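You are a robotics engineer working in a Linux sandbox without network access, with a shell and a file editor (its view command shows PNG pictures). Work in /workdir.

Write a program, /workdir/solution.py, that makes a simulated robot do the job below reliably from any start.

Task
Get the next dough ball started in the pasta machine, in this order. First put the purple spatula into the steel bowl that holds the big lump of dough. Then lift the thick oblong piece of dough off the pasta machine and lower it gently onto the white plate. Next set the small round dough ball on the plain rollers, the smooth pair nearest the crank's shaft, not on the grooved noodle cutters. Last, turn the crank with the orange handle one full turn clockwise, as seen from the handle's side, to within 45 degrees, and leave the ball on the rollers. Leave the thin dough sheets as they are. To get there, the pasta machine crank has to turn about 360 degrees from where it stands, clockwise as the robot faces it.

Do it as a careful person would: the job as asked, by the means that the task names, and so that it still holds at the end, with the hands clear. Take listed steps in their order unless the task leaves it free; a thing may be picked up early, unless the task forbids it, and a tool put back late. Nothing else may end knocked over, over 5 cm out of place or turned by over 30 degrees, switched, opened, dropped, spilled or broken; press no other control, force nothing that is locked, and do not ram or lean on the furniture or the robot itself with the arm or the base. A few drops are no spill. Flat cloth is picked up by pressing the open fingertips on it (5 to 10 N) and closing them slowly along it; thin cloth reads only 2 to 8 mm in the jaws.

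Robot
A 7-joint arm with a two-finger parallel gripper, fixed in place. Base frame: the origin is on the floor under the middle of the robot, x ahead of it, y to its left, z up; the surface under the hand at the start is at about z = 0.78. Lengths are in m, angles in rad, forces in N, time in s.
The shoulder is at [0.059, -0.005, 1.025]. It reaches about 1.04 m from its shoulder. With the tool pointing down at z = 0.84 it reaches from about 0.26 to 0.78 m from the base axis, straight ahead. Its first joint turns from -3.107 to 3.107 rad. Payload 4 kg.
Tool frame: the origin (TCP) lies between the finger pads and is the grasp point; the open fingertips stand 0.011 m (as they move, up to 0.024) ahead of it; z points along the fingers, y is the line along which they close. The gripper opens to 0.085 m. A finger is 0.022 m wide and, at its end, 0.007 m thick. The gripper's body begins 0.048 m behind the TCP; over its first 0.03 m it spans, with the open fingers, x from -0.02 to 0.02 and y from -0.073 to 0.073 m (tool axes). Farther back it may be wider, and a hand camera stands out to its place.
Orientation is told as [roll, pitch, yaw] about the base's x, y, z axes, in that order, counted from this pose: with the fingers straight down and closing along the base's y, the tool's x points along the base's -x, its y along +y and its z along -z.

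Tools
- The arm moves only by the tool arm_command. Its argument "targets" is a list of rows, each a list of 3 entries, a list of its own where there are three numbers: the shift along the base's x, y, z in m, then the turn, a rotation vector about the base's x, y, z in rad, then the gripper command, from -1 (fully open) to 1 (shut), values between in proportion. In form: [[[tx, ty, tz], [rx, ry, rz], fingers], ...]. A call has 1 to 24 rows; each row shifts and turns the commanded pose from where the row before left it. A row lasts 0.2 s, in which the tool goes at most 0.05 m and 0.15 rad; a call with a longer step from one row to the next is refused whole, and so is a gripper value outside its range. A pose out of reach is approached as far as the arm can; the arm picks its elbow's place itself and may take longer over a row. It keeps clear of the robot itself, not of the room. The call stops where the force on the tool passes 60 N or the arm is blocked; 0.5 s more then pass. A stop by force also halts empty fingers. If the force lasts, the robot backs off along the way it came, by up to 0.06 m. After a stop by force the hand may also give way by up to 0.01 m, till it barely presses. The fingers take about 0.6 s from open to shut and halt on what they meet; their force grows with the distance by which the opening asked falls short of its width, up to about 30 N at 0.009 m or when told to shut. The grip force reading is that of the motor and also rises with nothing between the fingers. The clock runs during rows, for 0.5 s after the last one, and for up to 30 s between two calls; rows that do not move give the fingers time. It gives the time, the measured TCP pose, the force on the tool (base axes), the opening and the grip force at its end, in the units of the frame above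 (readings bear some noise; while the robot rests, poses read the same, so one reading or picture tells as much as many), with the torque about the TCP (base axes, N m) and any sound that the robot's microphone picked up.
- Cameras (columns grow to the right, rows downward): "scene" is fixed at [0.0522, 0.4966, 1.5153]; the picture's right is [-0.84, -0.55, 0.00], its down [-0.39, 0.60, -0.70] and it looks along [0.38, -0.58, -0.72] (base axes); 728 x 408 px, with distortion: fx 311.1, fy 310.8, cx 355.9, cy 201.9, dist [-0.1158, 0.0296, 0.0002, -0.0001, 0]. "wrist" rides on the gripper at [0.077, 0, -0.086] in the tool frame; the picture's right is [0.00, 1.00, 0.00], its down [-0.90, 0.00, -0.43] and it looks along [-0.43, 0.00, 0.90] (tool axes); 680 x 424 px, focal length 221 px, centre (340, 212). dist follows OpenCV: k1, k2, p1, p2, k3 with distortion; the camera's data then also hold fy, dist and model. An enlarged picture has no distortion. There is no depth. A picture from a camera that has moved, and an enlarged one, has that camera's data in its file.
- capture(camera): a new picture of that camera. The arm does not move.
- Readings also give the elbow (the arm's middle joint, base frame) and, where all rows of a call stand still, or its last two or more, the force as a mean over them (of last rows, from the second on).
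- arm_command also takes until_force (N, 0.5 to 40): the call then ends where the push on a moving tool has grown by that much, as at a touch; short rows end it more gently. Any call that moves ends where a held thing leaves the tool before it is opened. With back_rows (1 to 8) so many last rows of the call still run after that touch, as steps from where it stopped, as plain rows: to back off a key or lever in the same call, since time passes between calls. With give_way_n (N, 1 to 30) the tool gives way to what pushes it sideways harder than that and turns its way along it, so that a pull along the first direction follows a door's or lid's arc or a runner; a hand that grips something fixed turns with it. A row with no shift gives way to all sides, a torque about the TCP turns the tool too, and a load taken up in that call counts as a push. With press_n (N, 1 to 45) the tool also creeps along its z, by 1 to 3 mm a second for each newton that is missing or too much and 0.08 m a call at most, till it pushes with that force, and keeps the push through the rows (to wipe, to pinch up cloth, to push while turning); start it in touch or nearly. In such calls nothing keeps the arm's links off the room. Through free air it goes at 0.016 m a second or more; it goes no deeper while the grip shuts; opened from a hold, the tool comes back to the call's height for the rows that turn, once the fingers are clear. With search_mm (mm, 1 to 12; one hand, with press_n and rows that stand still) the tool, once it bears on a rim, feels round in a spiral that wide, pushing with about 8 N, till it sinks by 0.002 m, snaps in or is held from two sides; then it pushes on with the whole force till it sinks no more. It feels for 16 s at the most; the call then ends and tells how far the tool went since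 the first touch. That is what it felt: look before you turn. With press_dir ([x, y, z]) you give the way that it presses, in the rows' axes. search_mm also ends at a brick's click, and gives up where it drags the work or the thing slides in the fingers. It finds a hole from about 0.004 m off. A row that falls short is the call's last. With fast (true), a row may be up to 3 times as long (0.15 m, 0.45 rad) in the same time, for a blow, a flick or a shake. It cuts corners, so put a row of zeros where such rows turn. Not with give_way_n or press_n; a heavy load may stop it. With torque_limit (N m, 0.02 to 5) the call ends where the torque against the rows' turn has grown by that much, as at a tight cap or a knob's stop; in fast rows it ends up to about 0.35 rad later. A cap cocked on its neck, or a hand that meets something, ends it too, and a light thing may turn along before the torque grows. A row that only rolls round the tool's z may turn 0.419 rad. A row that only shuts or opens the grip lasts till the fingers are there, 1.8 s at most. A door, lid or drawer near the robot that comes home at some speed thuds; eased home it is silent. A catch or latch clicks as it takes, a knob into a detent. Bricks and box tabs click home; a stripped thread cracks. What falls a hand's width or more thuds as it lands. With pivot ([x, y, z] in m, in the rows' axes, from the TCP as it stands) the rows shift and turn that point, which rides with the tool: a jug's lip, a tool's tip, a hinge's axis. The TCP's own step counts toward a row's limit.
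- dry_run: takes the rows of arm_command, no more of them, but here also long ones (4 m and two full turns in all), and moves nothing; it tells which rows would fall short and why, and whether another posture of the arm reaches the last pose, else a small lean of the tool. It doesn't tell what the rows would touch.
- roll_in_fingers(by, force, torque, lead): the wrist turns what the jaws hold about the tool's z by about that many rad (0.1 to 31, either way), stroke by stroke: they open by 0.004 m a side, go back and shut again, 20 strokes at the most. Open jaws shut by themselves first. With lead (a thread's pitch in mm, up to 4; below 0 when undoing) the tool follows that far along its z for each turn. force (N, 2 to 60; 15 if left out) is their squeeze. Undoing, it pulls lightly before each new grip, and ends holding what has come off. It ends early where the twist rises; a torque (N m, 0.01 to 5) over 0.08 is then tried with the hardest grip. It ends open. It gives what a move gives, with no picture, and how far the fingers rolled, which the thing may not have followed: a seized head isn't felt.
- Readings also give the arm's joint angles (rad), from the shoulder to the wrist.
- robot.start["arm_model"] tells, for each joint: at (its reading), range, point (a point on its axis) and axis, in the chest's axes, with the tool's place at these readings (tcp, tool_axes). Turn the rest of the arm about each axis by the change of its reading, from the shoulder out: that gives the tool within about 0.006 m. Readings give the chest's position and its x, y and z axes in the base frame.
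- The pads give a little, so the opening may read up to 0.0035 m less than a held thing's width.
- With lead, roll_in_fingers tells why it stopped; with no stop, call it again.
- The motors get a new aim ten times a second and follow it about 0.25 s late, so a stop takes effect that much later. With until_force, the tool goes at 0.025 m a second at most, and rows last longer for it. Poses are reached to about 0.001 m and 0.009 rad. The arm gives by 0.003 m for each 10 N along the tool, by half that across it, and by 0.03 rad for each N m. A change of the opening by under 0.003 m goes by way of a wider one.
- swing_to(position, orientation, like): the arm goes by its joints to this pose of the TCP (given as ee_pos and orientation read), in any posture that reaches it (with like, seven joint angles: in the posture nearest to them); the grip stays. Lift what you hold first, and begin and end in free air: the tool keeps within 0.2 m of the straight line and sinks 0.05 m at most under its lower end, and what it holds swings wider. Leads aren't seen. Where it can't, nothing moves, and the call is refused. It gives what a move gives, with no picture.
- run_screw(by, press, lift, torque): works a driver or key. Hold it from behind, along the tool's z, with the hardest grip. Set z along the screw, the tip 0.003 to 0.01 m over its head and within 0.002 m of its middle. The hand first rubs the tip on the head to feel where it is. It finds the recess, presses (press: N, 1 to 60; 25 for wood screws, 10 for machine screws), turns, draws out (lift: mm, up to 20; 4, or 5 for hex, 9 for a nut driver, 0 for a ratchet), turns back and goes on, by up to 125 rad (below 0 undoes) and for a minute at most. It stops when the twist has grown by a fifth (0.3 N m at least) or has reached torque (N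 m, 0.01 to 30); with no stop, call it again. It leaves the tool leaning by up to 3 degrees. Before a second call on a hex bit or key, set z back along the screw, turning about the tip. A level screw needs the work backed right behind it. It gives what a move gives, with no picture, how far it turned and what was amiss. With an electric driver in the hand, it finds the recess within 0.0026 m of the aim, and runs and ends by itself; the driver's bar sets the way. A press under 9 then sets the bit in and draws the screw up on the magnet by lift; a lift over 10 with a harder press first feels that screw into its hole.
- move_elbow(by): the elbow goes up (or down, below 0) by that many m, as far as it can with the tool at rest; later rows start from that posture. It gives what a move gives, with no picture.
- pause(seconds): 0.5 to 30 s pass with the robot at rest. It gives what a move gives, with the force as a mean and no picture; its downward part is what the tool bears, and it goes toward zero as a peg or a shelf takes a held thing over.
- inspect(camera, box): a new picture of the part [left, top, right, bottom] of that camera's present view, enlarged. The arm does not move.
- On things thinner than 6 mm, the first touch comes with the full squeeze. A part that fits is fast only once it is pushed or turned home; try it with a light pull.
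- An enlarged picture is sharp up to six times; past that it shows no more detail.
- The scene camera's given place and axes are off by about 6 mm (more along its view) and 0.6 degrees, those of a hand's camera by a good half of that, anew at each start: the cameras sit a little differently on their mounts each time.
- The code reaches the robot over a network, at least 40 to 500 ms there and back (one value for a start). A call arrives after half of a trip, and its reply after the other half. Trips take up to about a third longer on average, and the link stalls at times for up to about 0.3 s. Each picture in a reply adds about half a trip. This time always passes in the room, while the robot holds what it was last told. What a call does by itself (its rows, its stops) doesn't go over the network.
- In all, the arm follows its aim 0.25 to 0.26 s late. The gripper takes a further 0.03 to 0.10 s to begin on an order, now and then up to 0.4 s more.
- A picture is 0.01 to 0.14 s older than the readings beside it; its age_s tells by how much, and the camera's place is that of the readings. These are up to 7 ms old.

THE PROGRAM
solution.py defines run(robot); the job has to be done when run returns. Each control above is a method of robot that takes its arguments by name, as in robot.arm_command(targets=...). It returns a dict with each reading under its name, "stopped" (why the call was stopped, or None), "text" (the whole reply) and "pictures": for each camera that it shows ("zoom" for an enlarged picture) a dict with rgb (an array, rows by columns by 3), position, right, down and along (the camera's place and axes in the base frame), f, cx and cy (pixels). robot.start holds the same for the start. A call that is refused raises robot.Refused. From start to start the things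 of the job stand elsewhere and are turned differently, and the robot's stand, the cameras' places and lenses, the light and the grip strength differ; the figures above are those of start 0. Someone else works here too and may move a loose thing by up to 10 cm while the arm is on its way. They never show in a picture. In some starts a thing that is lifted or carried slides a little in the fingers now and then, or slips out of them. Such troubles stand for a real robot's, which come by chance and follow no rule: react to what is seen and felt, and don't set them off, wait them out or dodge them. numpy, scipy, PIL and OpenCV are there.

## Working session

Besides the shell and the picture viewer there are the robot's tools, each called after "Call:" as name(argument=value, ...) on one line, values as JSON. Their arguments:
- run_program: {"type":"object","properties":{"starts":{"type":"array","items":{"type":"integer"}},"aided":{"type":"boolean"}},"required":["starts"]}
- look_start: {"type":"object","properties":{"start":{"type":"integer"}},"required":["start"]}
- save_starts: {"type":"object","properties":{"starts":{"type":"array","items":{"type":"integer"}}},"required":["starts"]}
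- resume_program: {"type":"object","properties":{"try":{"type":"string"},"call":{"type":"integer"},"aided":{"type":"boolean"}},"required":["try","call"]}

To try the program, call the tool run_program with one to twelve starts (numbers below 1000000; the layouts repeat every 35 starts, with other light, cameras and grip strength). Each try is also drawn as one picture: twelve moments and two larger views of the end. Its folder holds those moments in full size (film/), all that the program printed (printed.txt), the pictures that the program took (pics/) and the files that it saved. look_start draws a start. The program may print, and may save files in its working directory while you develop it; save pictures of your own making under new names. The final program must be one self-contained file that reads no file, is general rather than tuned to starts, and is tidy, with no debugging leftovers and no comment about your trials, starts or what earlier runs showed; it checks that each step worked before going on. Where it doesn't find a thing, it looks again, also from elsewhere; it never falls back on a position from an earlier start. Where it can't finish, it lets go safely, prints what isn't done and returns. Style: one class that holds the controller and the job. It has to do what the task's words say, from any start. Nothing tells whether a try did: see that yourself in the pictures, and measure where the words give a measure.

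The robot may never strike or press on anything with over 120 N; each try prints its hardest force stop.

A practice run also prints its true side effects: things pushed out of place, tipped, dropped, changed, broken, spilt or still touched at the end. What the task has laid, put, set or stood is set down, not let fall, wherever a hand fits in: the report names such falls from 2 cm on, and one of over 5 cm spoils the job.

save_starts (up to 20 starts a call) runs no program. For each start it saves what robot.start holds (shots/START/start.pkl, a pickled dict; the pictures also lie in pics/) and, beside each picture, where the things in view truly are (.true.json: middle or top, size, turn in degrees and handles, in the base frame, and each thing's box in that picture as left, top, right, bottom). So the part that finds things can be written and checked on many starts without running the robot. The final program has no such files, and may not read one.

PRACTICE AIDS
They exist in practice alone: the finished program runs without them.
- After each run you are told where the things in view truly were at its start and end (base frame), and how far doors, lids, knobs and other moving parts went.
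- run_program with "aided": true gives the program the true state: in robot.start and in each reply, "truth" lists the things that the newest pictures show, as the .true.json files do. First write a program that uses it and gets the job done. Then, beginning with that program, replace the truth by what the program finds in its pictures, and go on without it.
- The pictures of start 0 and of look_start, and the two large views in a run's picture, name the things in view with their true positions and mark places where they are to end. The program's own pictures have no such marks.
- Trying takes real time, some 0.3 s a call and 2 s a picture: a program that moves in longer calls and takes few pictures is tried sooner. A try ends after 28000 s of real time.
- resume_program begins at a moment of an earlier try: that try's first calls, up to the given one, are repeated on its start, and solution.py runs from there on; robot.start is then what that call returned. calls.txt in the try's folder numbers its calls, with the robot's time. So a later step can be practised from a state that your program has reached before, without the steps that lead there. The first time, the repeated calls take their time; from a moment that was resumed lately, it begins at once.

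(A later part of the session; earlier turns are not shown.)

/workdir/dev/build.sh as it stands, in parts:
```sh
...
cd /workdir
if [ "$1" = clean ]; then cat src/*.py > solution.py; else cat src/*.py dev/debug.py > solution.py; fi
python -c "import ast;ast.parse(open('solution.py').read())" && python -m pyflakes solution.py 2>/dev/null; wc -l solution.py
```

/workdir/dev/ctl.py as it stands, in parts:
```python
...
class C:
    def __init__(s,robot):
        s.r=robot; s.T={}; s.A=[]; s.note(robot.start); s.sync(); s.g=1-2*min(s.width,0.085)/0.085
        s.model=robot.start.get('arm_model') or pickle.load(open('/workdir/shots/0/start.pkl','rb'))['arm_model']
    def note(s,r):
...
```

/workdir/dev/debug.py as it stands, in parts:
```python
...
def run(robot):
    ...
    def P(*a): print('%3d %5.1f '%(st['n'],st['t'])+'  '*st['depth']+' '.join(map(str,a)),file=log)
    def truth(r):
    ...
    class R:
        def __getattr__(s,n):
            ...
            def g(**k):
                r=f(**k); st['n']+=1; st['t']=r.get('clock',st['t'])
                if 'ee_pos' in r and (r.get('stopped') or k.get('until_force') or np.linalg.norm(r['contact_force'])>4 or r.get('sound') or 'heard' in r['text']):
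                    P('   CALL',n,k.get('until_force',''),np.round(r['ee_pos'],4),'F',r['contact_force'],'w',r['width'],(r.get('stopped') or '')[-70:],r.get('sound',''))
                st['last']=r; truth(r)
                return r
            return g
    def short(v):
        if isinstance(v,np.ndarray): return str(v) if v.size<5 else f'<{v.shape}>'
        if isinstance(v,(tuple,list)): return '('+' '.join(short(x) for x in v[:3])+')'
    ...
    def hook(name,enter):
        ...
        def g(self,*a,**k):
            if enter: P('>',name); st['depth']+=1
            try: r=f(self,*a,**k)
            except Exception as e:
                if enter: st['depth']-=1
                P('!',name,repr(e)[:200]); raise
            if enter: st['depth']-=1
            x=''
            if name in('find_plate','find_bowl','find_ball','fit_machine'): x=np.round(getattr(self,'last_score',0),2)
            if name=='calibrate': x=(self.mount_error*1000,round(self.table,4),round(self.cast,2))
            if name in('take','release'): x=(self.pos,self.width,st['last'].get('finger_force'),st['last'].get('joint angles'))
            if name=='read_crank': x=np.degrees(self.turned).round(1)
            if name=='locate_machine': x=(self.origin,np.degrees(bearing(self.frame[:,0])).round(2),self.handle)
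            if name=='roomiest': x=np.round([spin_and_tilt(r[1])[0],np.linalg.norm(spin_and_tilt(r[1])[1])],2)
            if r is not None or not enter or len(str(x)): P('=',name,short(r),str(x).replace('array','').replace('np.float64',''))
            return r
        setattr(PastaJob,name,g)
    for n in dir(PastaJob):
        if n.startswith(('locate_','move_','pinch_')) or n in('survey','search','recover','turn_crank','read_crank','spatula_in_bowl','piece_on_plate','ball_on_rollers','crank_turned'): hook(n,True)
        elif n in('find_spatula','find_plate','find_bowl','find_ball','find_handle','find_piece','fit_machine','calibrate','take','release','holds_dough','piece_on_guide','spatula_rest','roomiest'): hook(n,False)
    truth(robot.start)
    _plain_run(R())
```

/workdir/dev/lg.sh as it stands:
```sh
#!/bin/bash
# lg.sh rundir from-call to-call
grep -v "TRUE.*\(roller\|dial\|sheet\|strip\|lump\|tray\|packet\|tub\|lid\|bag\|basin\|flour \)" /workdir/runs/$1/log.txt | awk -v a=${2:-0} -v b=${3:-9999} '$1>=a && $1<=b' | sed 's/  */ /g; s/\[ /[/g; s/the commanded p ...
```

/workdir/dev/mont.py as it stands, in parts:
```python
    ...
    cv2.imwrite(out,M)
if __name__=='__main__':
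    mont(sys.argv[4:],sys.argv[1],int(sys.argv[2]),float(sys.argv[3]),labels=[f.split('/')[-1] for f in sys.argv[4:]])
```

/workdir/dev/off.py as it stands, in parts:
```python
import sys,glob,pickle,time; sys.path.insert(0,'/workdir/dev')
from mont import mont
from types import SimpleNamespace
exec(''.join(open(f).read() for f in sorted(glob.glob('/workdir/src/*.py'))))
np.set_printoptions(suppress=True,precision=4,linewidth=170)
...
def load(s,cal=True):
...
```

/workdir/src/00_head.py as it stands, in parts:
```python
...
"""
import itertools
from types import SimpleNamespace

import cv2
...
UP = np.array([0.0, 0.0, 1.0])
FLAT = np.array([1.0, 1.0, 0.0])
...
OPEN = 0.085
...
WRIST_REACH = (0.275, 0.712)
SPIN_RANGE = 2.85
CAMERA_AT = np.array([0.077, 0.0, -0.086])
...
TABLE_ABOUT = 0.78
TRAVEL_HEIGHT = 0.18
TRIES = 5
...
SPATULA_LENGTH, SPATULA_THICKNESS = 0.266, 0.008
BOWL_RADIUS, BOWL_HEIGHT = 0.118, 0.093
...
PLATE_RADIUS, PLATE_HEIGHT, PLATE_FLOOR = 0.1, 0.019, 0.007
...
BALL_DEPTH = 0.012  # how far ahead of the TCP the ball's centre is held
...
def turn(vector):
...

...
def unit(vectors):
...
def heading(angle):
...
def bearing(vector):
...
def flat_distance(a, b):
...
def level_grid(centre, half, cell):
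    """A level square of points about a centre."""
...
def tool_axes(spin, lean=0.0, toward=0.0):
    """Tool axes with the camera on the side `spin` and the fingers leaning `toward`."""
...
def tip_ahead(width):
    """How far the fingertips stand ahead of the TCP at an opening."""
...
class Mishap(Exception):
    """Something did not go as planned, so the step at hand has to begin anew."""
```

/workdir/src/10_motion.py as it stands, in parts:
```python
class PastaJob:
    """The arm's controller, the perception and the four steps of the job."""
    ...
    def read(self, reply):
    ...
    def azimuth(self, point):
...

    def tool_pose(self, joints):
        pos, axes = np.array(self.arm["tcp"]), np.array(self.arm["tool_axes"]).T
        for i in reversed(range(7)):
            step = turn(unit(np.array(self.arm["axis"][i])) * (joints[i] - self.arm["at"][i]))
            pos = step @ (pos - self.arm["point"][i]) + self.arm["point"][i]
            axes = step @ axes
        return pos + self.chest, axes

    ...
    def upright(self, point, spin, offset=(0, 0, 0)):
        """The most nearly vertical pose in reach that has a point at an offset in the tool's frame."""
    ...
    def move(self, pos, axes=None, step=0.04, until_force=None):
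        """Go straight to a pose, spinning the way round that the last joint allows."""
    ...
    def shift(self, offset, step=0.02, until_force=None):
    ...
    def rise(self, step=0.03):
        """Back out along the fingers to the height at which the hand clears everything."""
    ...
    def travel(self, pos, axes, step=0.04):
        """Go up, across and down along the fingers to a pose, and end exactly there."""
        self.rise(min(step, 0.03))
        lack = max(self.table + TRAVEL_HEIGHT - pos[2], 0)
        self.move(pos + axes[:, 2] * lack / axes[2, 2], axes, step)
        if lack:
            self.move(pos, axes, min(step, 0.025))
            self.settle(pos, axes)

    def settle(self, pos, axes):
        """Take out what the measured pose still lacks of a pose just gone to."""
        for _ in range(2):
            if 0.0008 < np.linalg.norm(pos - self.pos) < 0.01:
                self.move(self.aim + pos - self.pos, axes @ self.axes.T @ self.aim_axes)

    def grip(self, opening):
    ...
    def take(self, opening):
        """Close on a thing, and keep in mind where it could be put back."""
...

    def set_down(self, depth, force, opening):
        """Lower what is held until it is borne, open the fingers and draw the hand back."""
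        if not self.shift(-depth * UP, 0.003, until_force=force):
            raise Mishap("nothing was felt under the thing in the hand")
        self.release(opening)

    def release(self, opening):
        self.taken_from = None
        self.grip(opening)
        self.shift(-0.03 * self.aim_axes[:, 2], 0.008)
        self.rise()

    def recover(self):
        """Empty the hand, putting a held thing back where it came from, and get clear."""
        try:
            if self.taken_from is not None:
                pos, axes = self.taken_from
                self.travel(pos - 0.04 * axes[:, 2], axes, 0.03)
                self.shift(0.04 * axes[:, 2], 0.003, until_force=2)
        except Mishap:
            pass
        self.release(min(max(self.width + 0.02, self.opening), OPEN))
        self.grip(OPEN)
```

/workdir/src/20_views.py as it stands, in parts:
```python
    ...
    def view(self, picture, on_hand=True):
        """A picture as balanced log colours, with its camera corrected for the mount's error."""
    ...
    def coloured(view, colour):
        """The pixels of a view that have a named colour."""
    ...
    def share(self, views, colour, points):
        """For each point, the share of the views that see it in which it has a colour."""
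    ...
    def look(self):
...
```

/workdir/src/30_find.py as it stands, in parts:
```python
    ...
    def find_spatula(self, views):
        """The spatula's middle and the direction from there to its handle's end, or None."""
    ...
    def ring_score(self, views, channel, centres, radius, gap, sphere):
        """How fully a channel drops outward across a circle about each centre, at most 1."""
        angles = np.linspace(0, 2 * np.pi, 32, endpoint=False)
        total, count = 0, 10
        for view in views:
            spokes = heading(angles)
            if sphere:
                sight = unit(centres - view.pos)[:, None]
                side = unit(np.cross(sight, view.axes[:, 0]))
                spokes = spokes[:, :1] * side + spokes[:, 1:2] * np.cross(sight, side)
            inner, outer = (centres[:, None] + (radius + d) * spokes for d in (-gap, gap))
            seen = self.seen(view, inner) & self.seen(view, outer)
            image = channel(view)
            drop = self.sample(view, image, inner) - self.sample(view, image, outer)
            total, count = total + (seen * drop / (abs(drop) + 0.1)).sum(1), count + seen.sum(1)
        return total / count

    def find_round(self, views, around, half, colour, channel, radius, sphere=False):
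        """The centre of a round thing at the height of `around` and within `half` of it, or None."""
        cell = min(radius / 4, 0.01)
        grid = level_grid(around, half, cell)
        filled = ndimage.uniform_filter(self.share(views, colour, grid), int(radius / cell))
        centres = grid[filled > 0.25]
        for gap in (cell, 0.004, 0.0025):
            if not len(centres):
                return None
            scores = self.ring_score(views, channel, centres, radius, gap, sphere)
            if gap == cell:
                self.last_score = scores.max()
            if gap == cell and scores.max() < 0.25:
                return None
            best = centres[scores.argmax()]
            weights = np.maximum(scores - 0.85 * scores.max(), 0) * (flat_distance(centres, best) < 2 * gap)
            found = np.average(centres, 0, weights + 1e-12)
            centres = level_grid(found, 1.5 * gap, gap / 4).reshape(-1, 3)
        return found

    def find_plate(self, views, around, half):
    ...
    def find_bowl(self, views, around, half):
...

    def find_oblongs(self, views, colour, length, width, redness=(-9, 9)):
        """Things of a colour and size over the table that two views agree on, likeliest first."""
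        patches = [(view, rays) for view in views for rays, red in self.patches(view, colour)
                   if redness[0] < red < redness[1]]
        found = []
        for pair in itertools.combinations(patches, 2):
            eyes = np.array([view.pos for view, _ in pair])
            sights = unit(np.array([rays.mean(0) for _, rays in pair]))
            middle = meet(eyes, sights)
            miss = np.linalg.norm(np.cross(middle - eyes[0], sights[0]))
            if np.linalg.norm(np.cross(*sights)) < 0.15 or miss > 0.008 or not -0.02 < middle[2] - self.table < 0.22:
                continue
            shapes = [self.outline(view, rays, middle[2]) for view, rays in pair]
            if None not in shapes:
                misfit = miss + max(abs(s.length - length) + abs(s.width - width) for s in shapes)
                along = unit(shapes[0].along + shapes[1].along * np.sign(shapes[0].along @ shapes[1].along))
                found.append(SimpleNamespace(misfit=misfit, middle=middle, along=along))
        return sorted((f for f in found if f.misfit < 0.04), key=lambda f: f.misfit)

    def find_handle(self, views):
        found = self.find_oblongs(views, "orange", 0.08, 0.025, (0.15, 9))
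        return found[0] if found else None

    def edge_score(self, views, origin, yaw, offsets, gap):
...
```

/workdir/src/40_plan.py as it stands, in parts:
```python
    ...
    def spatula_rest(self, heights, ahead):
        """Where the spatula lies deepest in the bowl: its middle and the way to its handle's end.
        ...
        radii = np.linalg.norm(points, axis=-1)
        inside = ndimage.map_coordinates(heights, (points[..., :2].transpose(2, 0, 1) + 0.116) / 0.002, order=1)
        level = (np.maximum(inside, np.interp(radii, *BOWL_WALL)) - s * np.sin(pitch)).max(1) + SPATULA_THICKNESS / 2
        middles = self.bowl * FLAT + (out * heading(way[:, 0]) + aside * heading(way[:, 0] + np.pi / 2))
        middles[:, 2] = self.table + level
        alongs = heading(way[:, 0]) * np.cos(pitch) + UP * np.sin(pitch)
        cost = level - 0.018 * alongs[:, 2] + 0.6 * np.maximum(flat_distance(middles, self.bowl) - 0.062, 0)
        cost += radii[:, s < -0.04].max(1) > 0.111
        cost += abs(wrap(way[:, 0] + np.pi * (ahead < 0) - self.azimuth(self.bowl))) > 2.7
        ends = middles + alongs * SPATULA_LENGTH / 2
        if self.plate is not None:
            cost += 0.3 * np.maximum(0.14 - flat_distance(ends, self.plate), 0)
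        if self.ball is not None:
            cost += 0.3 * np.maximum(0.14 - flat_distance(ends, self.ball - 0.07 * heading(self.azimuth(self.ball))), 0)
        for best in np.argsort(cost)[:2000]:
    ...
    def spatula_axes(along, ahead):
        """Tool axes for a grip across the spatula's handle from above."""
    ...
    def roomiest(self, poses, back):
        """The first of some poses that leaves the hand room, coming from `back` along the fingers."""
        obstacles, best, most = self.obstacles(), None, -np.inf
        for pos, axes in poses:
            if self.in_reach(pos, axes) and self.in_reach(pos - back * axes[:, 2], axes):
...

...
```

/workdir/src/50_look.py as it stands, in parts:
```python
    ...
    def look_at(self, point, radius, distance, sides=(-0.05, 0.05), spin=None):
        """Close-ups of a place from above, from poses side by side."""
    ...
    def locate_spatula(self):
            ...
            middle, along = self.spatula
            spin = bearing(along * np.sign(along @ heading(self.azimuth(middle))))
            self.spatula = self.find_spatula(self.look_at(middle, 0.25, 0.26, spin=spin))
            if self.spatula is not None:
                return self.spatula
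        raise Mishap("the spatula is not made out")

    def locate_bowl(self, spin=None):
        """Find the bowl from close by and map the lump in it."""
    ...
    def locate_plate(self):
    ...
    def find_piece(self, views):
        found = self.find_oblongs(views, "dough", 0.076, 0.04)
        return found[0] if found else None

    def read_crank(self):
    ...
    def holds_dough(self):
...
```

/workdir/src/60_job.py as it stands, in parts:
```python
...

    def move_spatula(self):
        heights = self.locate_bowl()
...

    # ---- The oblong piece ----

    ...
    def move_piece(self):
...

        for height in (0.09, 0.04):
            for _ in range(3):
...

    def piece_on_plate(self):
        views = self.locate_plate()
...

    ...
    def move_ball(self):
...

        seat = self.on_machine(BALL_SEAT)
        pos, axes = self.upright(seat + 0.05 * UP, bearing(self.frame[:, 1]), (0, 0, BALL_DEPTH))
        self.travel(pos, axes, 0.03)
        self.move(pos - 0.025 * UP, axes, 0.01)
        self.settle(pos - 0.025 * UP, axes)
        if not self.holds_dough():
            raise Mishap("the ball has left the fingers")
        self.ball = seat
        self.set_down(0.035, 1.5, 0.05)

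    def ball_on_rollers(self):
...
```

```bash
cd /workdir && dev/lg.sh 010_start5 20 75; ls runs/010_start5/pics | head -60 | grep png | tr '\n' ' '; grep -c TRUE runs/010_start0/log.txt; dev/lg.sh 010_start0 | grep TRUE
```

```text
 28 54.0 = calibrate None (([1.7438, 0.4948, 0.4459, -3.8375, -2.4154, 6.741 ]), 0.7818, 0.02)
 28 54.0 = find_spatula ([0.583 -0.1119 0.7846] [-0.473 0.881 -0.0085]) 
 28 54.0 = find_plate [0.283 -0.0818 0.8008] 0.88
 28 54.0 = find_bowl [0.6095 0.2079 0.8748] 0.72
 28 54.0 = find_ball [0.8618 0.0605 0.7978] 0.72
 28 54.0 = find_handle [0.3434 -0.2788 0.8509] [-0.9999 0.0138 0. ] 0.017 
 28 54.0 > locate_machine
 32 62.5 = find_handle [0.3442 -0.2796 0.8513] [-0.9992 0.0406 0. ] 0.017 
 36 67.2 = fit_machine ([0.5674 -0.384 0.8804] -0.0486) [0.57 0.63 0.48]
 40 71.2 = fit_machine ([0.5674 -0.384 0.8797] -0.0499) [0.63 0.66 0.49]
 40 71.2 = locate_machine None (([0.5672, -0.384 , 0.8797]), (-2.86), ([-0.228 , 0.0932, -0.0284]))
 40 71.2 > move_spatula
 40 71.2 > locate_bowl
 46 78.0 = find_bowl [0.6089 0.2083 0.8748] 0.54
 46 78.0 = find_bowl [0.6093 0.2081 0.8748] 0.53
 46 78.0 = locate_bowl <(117, 117)> 
 46 78.0 > locate_spatula
 50 83.9 = find_spatula ([0.5822 -0.1127 0.7885] [-0.4693 0.8829 -0.0188]) 
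 50 83.9 = locate_spatula ([0.5822 -0.1127 0.7885] [-0.4693 0.8829 -0.0188]) 
 50 83.9 = roomiest ([0.5798 -0.1082 0.8069] <(3, 3)>) [2.06 0. ]
 50 83.9 = spatula_rest ([0.6745 0.1916 0.8701] [0.8149 0.5445 0.1987]) 
 57 97.3 CALL arm_command 4 [0.5793 -0.1078 0.8059] F [-0.1, -0.9, 0.5] w 0.0453 
 58 98.6 = take None (([0.5791, -0.1081, 0.8066]), 0.0205, 31.8, [-0.34, 0.796, -0.227, 1.51, 0.213, 0.864, 2.098])
 59 100.7 TRUE purple spatula [0.581, -0.114, 0.801] 118.0 9 
 60 102.9 TRUE purple spatula [0.582, -0.112, 0.943] 118.0 9 
 61 107.2 TRUE purple spatula [0.675, 0.19, 0.944] 34.0 14 
 62 107.2 = find_bowl None 0.2
 62 107.2 > locate_bowl
 63 108.8 TRUE purple spatula [0.575, 0.129, 1.005] 21.0 9 
 65 109.8 TRUE purple spatula [0.554, 0.186, 1.005] 21.0 9 
 67 110.9 TRUE purple spatula [0.532, 0.24, 1.005] 21.0 9 
 68 110.9 = find_bowl [0.6092 0.2083 0.8748] 0.48
 68 110.9 = find_bowl [0.6098 0.2084 0.8748] 0.48
 68 110.9 = locate_bowl <(117, 117)> 
 68 110.9 = spatula_rest ([0.675 0.1918 0.8701] [0.8149 0.5445 0.1987]) 
 69 116.0 TRUE purple spatula [0.675, 0.19, 0.944] 33.0 14 
 70 116.0 = find_bowl None 0.2
 70 116.0 > locate_bowl
 71 117.5 TRUE purple spatula [0.574, 0.13, 1.007] 21.0 9 
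 73 118.5 TRUE purple spatula [0.552, 0.186, 1.008] 21.0 5 
 75 119.6 TRUE purple spatula [0.531, 0.24, 1.006] 21.0 5 
000_scene.png 000_wrist.png 003_wrist.png 005_wrist.png 008_wrist.png 010_wrist.png 013_wrist.png 018_zoom.png 026_wrist.png 028_wrist.png 031_wrist.png 033_wrist.png 036_wrist.png 039_zoom.png 041_zoom.png 043_zoom.png 046_zoom.png 048_zoom.png 050_zoom.png 053_zoom.png 055_zoom.png 057_zoom.png 060_zoom.png 062_zoom.png 069_wrist.png 077_wrist.png 080_zoom.png 082_zoom.png 084_zoom.png 087_wrist.png 282
 0 0.0 TRUE purple spatula [0.599, -0.142, 0.784] 69.0 0 
 0 0.0 TRUE floury dough bowl [0.646, 0.18, 0.827] 153.0 0 
 0 0.0 TRUE flattened dough piece [0.532, -0.397, 0.901] 
 0 0.0 TRUE side plate [0.329, 0.061, 0.79] -25.0 0 
 0 0.0 TRUE dough ball [0.864, 0.057, 0.795] 
 0 0.0 TRUE pasta machine crank [0.503, -0.345, 0.871] -0.0
 39 68.0 TRUE purple spatula [0.597, -0.143, 0.8] 69.0 0 
 40 70.4 TRUE purple spatula [0.6, -0.143, 0.941] 69.0 0 
 41 73.7 TRUE purple spatula [0.596, 0.228, 0.945] 90.0 7 
 43 79.6 TRUE purple spatula [0.595, 0.224, 0.872] 90.0 7 
 60 104.8 TRUE flattened dough piece [0.534, -0.395, 0.902] 
 61 106.5 TRUE flattened dough piece [0.535, -0.403, 0.912] 
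 62 108.2 TRUE flattened dough piece [0.535, -0.403, 0.95] 
 64 111.9 TRUE flattened dough piece [0.544, -0.139, 0.938] 
 65 114.8 TRUE flattened dough piece [0.327, 0.062, 0.936] 
 66 116.2 TRUE flattened dough piece [0.329, 0.062, 0.876] 
 67 117.1 TRUE flattened dough piece [0.329, 0.067, 0.878] 
 70 120.5 TRUE flattened dough piece [0.329, 0.064, 0.826] 
 73 124.9 TRUE flattened dough piece [0.328, 0.067, 0.793] 
 74 126.4 TRUE flattened dough piece [0.327, 0.071, 0.792] 
 90 147.1 TRUE dough ball [0.864, 0.061, 0.796] 
 91 148.6 TRUE dough ball [0.854, 0.061, 0.822] 
 92 150.7 TRUE dough ball [0.808, 0.056, 0.944] 
 94 155.2 TRUE dough ball [0.567, -0.384, 0.953] 
 95 156.6 TRUE dough ball [0.566, -0.384, 0.927] 
 96 157.5 TRUE dough ball [0.569, -0.382, 0.93] 
 99 161.1 TRUE dough ball [0.569, -0.383, 0.914] 
100 162.4 TRUE dough ball [0.569, -0.386, 0.912] 
115 185.2 TRUE pasta machine crank [0.503, -0.345, 0.888] 44.6
119 194.0 TRUE pasta machine crank [0.503, -0.357, 0.901] 89.9
123 202.6 TRUE pasta machine crank [0.502, -0.375, 0.9] 137.9
127 211.8 TRUE pasta machine crank [0.501, -0.387, 0.887] 183.5
131 221.9 TRUE pasta machine crank [0.501, -0.386, 0.871] 227.5
135 230.7 TRUE pasta machine crank [0.502, -0.374, 0.859] 272.5
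139 238.9 TRUE pasta machine crank [0.503, -0.356, 0.86] 318.5
143 247.6 TRUE pasta machine crank [0.503, -0.345, 0.873] 363.7
```

```bash
cd /workdir && python dev/mont.py /tmp/m.png 2 0.9 runs/010_start5/pics/060_zoom.png runs/010_start5/pics/062_zoom.png runs/010_start5/pics/069_wrist.png runs/010_start5/pics/077_wrist.png && grep "TRUE.*sheet" runs/010_start5/log.txt | awk '$1>=50 && $1<=62' | head -20
```

```text
 50  83.9        TRUE dough sheet [0.675, -0.135, 0.783]   
 50  83.9        TRUE dough sheet [0.74, -0.136, 0.782]   
 50  83.9        TRUE dough sheet [0.804, -0.126, 0.782]   
 51  90.8      TRUE dough sheet [0.675, -0.135, 0.783]   
 51  90.8      TRUE dough sheet [0.74, -0.136, 0.782]   
 51  90.8      TRUE dough sheet [0.804, -0.126, 0.782]   
 52  91.6      TRUE dough sheet [0.675, -0.135, 0.783]   
 52  91.6      TRUE dough sheet [0.74, -0.136, 0.782]   
 52  91.6      TRUE dough sheet [0.804, -0.126, 0.782]   
 53  93.1      TRUE dough sheet [0.675, -0.135, 0.783]   
 53  93.1      TRUE dough sheet [0.74, -0.136, 0.782]   
 53  93.1      TRUE dough sheet [0.804, -0.126, 0.782]   
 54  93.9      TRUE dough sheet [0.675, -0.135, 0.783]   
 54  93.9      TRUE dough sheet [0.74, -0.136, 0.782]   
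 54  93.9      TRUE dough sheet [0.804, -0.126, 0.782]   
 55  94.6      TRUE dough sheet [0.675, -0.135, 0.783]   
 55  94.6      TRUE dough sheet [0.74, -0.136, 0.782]   
 55  94.6      TRUE dough sheet [0.804, -0.126, 0.782]   
 56  94.6      TRUE dough sheet [0.675, -0.135, 0.783]   
 56  94.6      TRUE dough sheet [0.74, -0.136, 0.782]   
```

View /tmp/m.png

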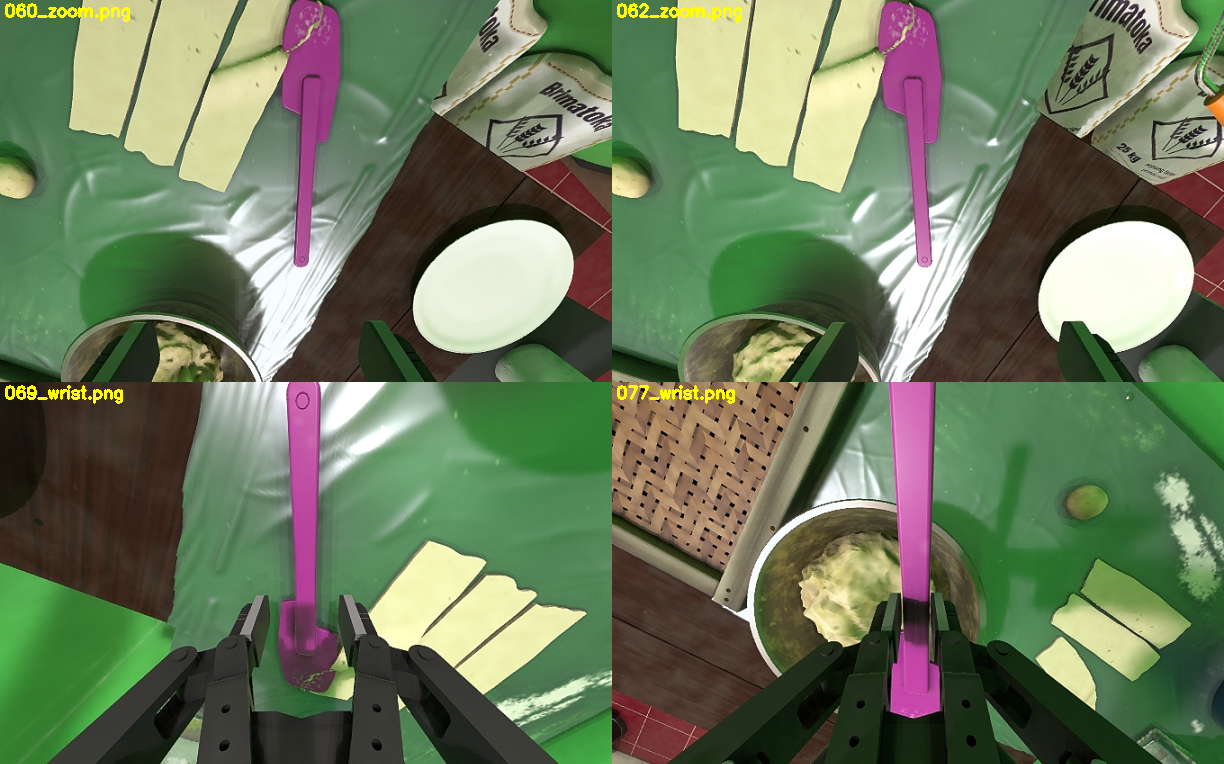

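```bash
cd /workdir && python - <<'EOF'
import re
def sub(f,a,b):
    s=open(f).read(); assert s.count(a)==1,(f,a,s.count(a)); open(f,'w').write(s.replace(a,b))
sub('src/00_head.py','import itertools\n','import itertools\nfrom contextlib import suppress\n')
sub('src/00_head.py','SPIN_RANGE = 2.85','SPIN_RANGE = 2.3')
sub('src/00_head.py','TRAVEL_HEIGHT = 0.18','TRAVEL_HEIGHT = 0.19')
m='src/10_motion.py'
sub(m,'''    def tool_pose(self, joints):''','''    def outward(self, line, point):
        """Of the two directions along a line, the one that leads away from the robot at a point."""
        return line if line @ heading(self.azimuth(point)) > 0 else -line

    def tool_pose(self, joints):''')
sub(m,'''        if lack:
            self.move(pos, axes, min(step, 0.025))
            self.settle(pos, axes)
''','''        if lack:
            self.approach(pos, axes)

    def approach(self, pos, axes):
        """Go slowly to a pose among the things on the table, giving up at a touch."""
        if self.move(pos, axes, 0.02, until_force=5):
            raise Mishap("something is in the hand's way")
        self.settle(pos, axes)
''')
sub(m,'''    def set_down(self, depth, force, opening):
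        """Lower what is held until it is borne, open the fingers and draw the hand back."""
        if not self.shift(-depth * UP, 0.003, until_force=force):
            raise Mishap("nothing was felt under the thing in the hand")
        self.release(opening)

    def release(self, opening):
        self.taken_from = None
        self.grip(opening)
        self.shift(-0.03 * self.aim_axes[:, 2], 0.008)
        self.rise()

    def recover(self):
        """Empty the hand, putting a held thing back where it came from, and get clear."""
        try:
            if self.taken_from is not None:
                pos, axes = self.taken_from
                self.travel(pos - 0.04 * axes[:, 2], axes, 0.03)
                self.shift(0.04 * axes[:, 2], 0.003, until_force=2)
        except Mishap:
            pass
        self.release(min(max(self.width + 0.02, self.opening), OPEN))
        self.grip(OPEN)
''','''    def lower(self, depth, force):
        """Lower what is held; True if something came to bear it."""
        return self.shift(-depth * UP, 0.003, until_force=force)

    def release(self, opening):
        """Open the fingers and draw the hand back."""
        self.taken_from = None
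        self.grip(opening)
        self.shift(-0.04 * self.aim_axes[:, 2], 0.008)
        self.rise()

    def recover(self):
        """Empty the hand, putting a held thing back where it came from, and get clear."""
        with suppress(Mishap):
            if self.taken_from is not None:
                pos, axes = self.taken_from
                self.travel(pos - 0.04 * axes[:, 2], axes, 0.03)
                self.shift(0.04 * axes[:, 2], 0.003, until_force=2)
        if self.opening < self.width or self.taken_from is not None:
            self.opening = min(self.width + 0.02, OPEN)
        for _ in range(3):
            with suppress(Mishap):
                self.release(self.opening)
                return self.grip(OPEN)
            with suppress(Mishap):
                self.shift(0.02 * UP, 0.005)
''')
f='src/30_find.py'
sub(f,'angles = np.linspace(0, 2 * np.pi, 32, endpoint=False)','angles = np.linspace(0, 2 * np.pi, 32 if sphere else 64, endpoint=False)')
sub(f,'centres = grid[filled > 0.25]','centres = grid[(filled > 0.25) | (half < 1.5 * radius)]')
sub(f,'''    def find_oblongs(self, views, colour, length, width, redness=(-9, 9)):
        """Things of a colour and size over the table that two views agree on, likeliest first."""''','''    def find_oblong(self, views, colour, length, width, redness=(-9, 9)):
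        """The thing of a colour and size over the table that most views agree on, or None."""''')
sub(f,'''            if np.linalg.norm(np.cross(*sights)) < 0.15 or miss > 0.008 or not -0.02 < middle[2] - self.table < 0.22:
                continue
''','''            if np.linalg.norm(np.cross(*sights)) < 0.15 or miss > 0.008:
                continue
            if not -0.01 < middle[2] - self.table < 0.22 or flat_distance(middle, self.shoulder) > 0.9:
                continue
''')
sub(f,'''        return sorted((f for f in found if f.misfit < 0.04), key=lambda f: f.misfit)
''','''        found = sorted((f for f in found if f.misfit < 0.04), key=lambda f: f.misfit)
        return max(found, key=lambda f: sum(flat_distance(f.middle, g.middle) < 0.02 for g in found),
                   default=None)
''')
sub(f,'''        found = self.find_oblongs(views, "orange", 0.08, 0.025, (0.15, 9))
        return found[0] if found else None
''','''        return self.find_oblong(views, "orange", 0.08, 0.025, (0.15, 9))
''')
l='src/50_look.py'
sub(l,'''        found = self.find_oblongs(views, "dough", 0.076, 0.04)
        return found[0] if found else None
''','''        return self.find_oblong(views, "dough", 0.076, 0.04)
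''')
sub(l,'''            spin = bearing(along * np.sign(along @ heading(self.azimuth(middle))))
            self.spatula = self.find_spatula(self.look_at(middle, 0.25, 0.26, spin=spin))
            if self.spatula is not None:
                return self.spatula
''','''            views = self.look_at(middle, 0.25, 0.28, spin=bearing(self.outward(along, middle)))
            self.spatula = self.find_spatula(views)
            if self.spatula is not None:
                return views
''')
p='src/40_plan.py'
sub(p,'self.azimuth(self.bowl))) > 2.7','self.azimuth(self.bowl))) > SPIN_RANGE - 0.1')
sub(p,'''        """The first of some poses that leaves the hand room, coming from `back` along the fingers."""
        obstacles, best, most = self.obstacles(), None, -np.inf
        for pos, axes in poses:''','''        """The first of some poses that leaves the hand room, coming from `back` along the fingers."""
        obstacles, best, most = self.obstacles(), None, -np.inf
        for pos, axes in poses:''')
j='src/60_job.py'
s=open(j).read()
a=s.index('    def move_spatula(self):'); b=s.index('    # ---- The oblong piece ----')
s=s[:a]+'''    def grasp_spatula(self):
        """Grip the spatula's handle as near the middle as there is room, and free it of any dough."""
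        views = self.locate_spatula()
        middle, along = self.spatula
        lying = middle[2] < self.table + 0.015
        if lying:
            middle, along = middle * FLAT + (self.table + SPATULA_THICKNESS / 2) * UP, unit(along * FLAT)
        square = self.spatula_axes(self.outward(along, middle), 1)
        pads = np.array([(x, y, 0) for x in (-0.01, 0.01) for y in (-0.022, 0.022)]) @ square.T

        def over_dough(point):
            return self.share(views, "dough", point + pads).max() > 0.5

        spots = sorted((middle + out * along for out in (0.007, 0.025)), key=over_dough)
        spots += [middle + out * along for out in (0.06, 0.09, 0.115)]
        leans = [(0, 0), (0, 0.3), (0, -0.3)] + [(x, y) for x in (0.25, -0.25, 0.45, -0.45) for y in (0, 0.3, -0.3)]
        options = [square @ turn((x, y, 0)) @ turn(z * UP) for x, y in leans for z in (0, np.pi)]
        depth = tip_ahead(0.036) - SPATULA_THICKNESS / 2
        pos, axes = self.roomiest([(spot - depth * axes[:, 2], axes) for axes in options for spot in spots], 0.1)

        self.opening = 0.036
        self.travel(pos - 0.04 * axes[:, 2], axes)
        stem = middle + np.linspace(0, 0.12, 13)[:, None] * along * np.sign(axes[:, 0] @ along)
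        if self.share([self.look()], "purple", stem).mean() < 0.8:
            raise Mishap("the spatula has been moved")
        self.approach(pos - 0.008 * axes[:, 2], axes)
        if self.shift(0.014 * axes[:, 2], 0.001, until_force=3):
            self.shift(-(0.003 if over_dough(pos + depth * axes[:, 2]) else 0.001) * axes[:, 2])
        self.take(0.0)
        if not 0.01 < self.width < 0.026:
            raise Mishap("the fingers did not get the spatula's handle")
        held = (middle - self.pos) @ axes
        self.shift(0.004 * UP)

        if lying and (abs(held[0]) > 0.04 or axes[2, 2] > -0.99):
            self.shift(0.08 * unit((pos - self.bowl) * FLAT), 0.005, until_force=5)
            self.lower(0.01, 2)
            self.release(0.036)
            return None
        spokes = heading(np.arange(16) * np.pi / 8)
        spine = middle + np.linspace(-0.11, 0.12, 24)[:, None, None] * along
        toward_dough = self.share(views, "dough", spine + 0.04 * spokes).sum(0) @ spokes
        if lying and np.linalg.norm(toward_dough) > 3:
            self.shift(-0.035 * unit(toward_dough), 0.004, until_force=4)
        self.shift(0.015 * UP, 0.005)
        return np.sign(axes[:, 0] @ along), held

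    def bowl_stays(self):
        bowl = self.find_bowl([self.look()], self.bowl, 0.13)
        if bowl is not None and flat_distance(bowl, self.bowl) < 0.012:
            return True
        self.bowl = self.bowl if bowl is None else bowl
        return False

    def move_spatula(self):
        heights = self.locate_bowl()
        hold = self.grasp_spatula() or self.grasp_spatula()
        if hold is None:
            raise Mishap("there is no room to grip the spatula")
        ahead, held = hold
        for _ in range(3):
            rest, slope = self.spatula_rest(heights, ahead)
            axes = self.spatula_axes(slope, ahead)
            self.travel(rest - axes @ held + 0.09 * UP, axes, 0.03)
            if self.bowl_stays() and self.lower(0.13, 2.5) and self.bowl_stays():
                self.spatula = rest, slope
                return self.release(0.032)
            heights = self.locate_bowl()
        raise Mishap("the spatula finds no rest in the bowl")

    def spatula_in_bowl(self):
        """Whether, seen from above, most of the spatula lies within the bowl's rim."""
        views = self.look_at(self.bowl, 0.26, 0.26)
        self.spatula = self.find_spatula(views) or self.spatula
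        self.bowl = self.find_bowl(views, self.bowl, 0.13)
        if self.bowl is None:
            self.locate_bowl()
            views = self.look_at(self.bowl, 0.26, 0.26)
        grid = level_grid(self.bowl, 0.26, 0.002)
        radii = flat_distance(grid, self.bowl)[self.share(views, "purple", grid) > 0.25]
        return (radii < BOWL_RADIUS).sum() * 0.002 ** 2 > 0.003 and np.median(radii) < 0.1

'''+s[b:]
a=s.index('        for height in (0.09, 0.04):'); b=s.index('    def piece_on_plate')
s=s[:a]+'''        for _ in range(4):
            if self.plate is None:
                self.locate_plate()
            way = self.azimuth(self.plate)
            tips = self.plate * FLAT + (self.table + PLATE_FLOOR) * UP
            options = [tool_axes(way + spin, lean, way) for lean in (0, -0.1, 0.1, -0.2, 0.2, -0.3)
                       for spin in (0, 0.6, -0.6, 1.2, -1.2)]
            pos, axes = self.roomiest([(tips - tip_ahead(0.01) * axes[:, 2], axes) for axes in options], 0)
            self.travel(pos + 0.16 * UP, axes, 0.03)
            if self.plate_stays():
                self.approach(pos + 0.04 * UP, axes)
                if not self.holds_dough():
                    raise Mishap("the oblong piece has left the fingers")
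                if self.plate_stays() and self.lower(0.06, 2) and self.plate_stays():
                    self.piece = tips
                    return self.release(0.05)
        raise Mishap("the oblong piece finds no rest on the plate")

    def plate_stays(self):
        expected, self.plate = self.plate, self.find_plate([self.look()], self.plate, 0.13)
        return self.plate is not None and flat_distance(self.plate, expected) < 0.015

'''+s[b:]
s=s.replace('''        pos, axes = self.upright(seat + 0.05 * UP, bearing(self.frame[:, 1]), (0, 0, BALL_DEPTH))
        self.travel(pos, axes, 0.03)
        self.move(pos - 0.025 * UP, axes, 0.01)
        self.settle(pos - 0.025 * UP, axes)
        if not self.holds_dough():
            raise Mishap("the ball has left the fingers")
        self.ball = seat
        self.set_down(0.035, 1.5, 0.05)
''','''        spin = bearing(self.outward(self.frame[:, 1], seat))
        self.travel(*self.upright(seat + 0.025 * UP, spin, (0, 0, BALL_DEPTH)), 0.03)
        if not self.holds_dough():
            raise Mishap("the ball has left the fingers")
        if not self.lower(0.035, 1.5):
            raise Mishap("the rollers are not felt under the ball")
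        self.ball = seat
        self.release(0.05)
''')
open(j,'w').write(s)
d='dev/debug.py'
sub(d,"st['last']=r; truth(r)","""st['last']=r; truth(r)
                if n in('capture','inspect'):
                    p=dict(r['pictures']['wrist' if n=='capture' and k.get('camera')=='wrist' else 'zoom' if n=='inspect' else 'scene']); J=st['job']
                    p['rgb']=cv2.imencode('.png',p['rgb'])[1]
                    _pickle.dump(dict(p=p,truth=dict(T),**{a:getattr(J,a,None) for a in('mount_error','cast','table','width','pos','axes','origin','frame','handle','bowl','plate','ball','spatula','piece','facing')}),open('v%03d.pkl'%st['n'],'wb'))""")
sub(d,"            if enter: P('>',name)","            st['job']=self\n            if enter: P('>',name)")
sub(d,"('locate_','move_','pinch_')","('locate_','move_','pinch_','grasp_')")
sub(d,"if 'ee_pos' in r and (r.get('stopped') or k.get('until_force') or","if 'ee_pos' in r and (r.get('stopped') or")
EOF
cat > dev/rp.py <<'EOF'
import sys,glob,pickle,time,os; sys.path.insert(0,'/workdir/dev')
from mont import mont
from types import SimpleNamespace
exec(''.join(open(f).read() for f in sorted(glob.glob('/workdir/src/*.py'))))
np.set_printoptions(suppress=True,precision=4,linewidth=170)
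_S=pickle.load(open('/workdir/shots/0/start.pkl','rb'))
def rp(run,*calls):
    """job object in the state of the last call, views, rgbs, truth"""
    j=PastaJob(SimpleNamespace(start=_S)); V=[];I=[]
    for c in calls:
        d=pickle.load(open(f'/workdir/runs/{run}/v{c:03d}.pkl','rb')); p=d.pop('p'); T=d.pop('truth')
        p['rgb']=cv2.imdecode(p['rgb'],1); j.__dict__.update(d); V.append(j.view(p)); I.append(p['rgb'])
    return j,V,I,T
def calls(run): return sorted(int(os.path.basename(f)[1:-4]) for f in glob.glob(f'/workdir/runs/{run}/v*.pkl'))
def paint(j,v,rgb):
    im=(rgb[...,::-1]*0.6).astype(np.uint8)
    for c,col in (('purple',(255,0,255)),('orange',(0,100,255)),('white',(255,255,255)),('dough',(0,255,255))):
        m=j.coloured(v,c); im[m]=im[m]*0.4+np.array(col)*0.6
    return im
def sheet(items,out='/tmp/m.png',cols=3,w=450,h=290):
    tiles=[]
    for name,im in items:
        s=min(w/im.shape[1],h/im.shape[0]); t=np.zeros((h,w,3),np.uint8); r=cv2.resize(im,None,fx=s,fy=s,interpolation=cv2.INTER_AREA)[:h,:w]; t[:r.shape[0],:r.shape[1]]=r
        cv2.putText(t,str(name),(3,14),0,0.5,(0,0,0),3); cv2.putText(t,str(name),(3,14),0,0.5,(0,255,255),1); tiles.append(t)
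    while len(tiles)%cols: tiles.append(np.zeros((h,w,3),np.uint8))
    cv2.imwrite(out,np.vstack([np.hstack(tiles[i:i+cols]) for i in range(0,len(tiles),cols)]))
if __name__=='__main__':
    run=sys.argv[1]; cs=[int(c) for c in sys.argv[2:]]
    if len(cs)==2 and cs[1]<0: cs=[c for c in calls(run) if cs[0]<=c<=-cs[1]]
    j,V,I,T=rp(run,*cs); sheet([(c,i[...,::-1]) for c,i in zip(cs,I)],cols=min(3,len(cs)))
EOF
dev/build.sh; python dev/t10.py 2>&1 | tail -12
```

```text
1181 solution.py
start 13 0.7804
  spat survey (array([-0.9,  0.1,  0.5]), np.float64(0.2), np.float64(-0.003))  spat sp (array([-0.9, -0.4,  2.4]), np.float64(0.3), np.float64(0.0))0.1
  plate [-0.7 -0.4] 0.91 0.9 bowl [1.2 0. ] 0.75 1.4 [ 0.1 -0.6] 0.65 1.4
  ball [-1.9  1.2] 0.75 2.9 [-1.2  2.3] 0.67 2.9
  handle (array([-0.3,  0.3, -0.8]), np.float64(0.7), np.float64(0.014))  handle (array([0.2, 0.8, 3.3]), np.float64(0.2), np.float64(0.019))3.0
  machine (array([ 0.2, -0.3, -0.3]), np.float64(0.43)) [0.55 0.58 0.44] 4.7
start 15 0.7828
  spat survey (array([-0.1, -0.3,  1.1]), np.float64(0.2), np.float64(-0.009))  spat sp (array([ 2.1, -0.7,  4.8]), np.float64(0.5), np.float64(0.0))0.1
  plate [ 0.  -0.2] 0.89 0.8 bowl [ 1.8 -1.5] 0.74 1.5 [ 1.9 -0.4] 0.68 1.6
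  ball [-1.7  3.1] 0.71 3.3 [-1.  2.] 0.67 3.3
  handle (array([-0.6,  0.6,  0.1]), np.float64(2.0), np.float64(0.017))  handle (array([-0.3,  2.1,  0.5]), np.float64(0.4), np.float64(0.016))3.4
  machine (array([0.1, 0. , 0.6]), np.float64(0.28)) [0.54 0.54 0.42] 5.1
```

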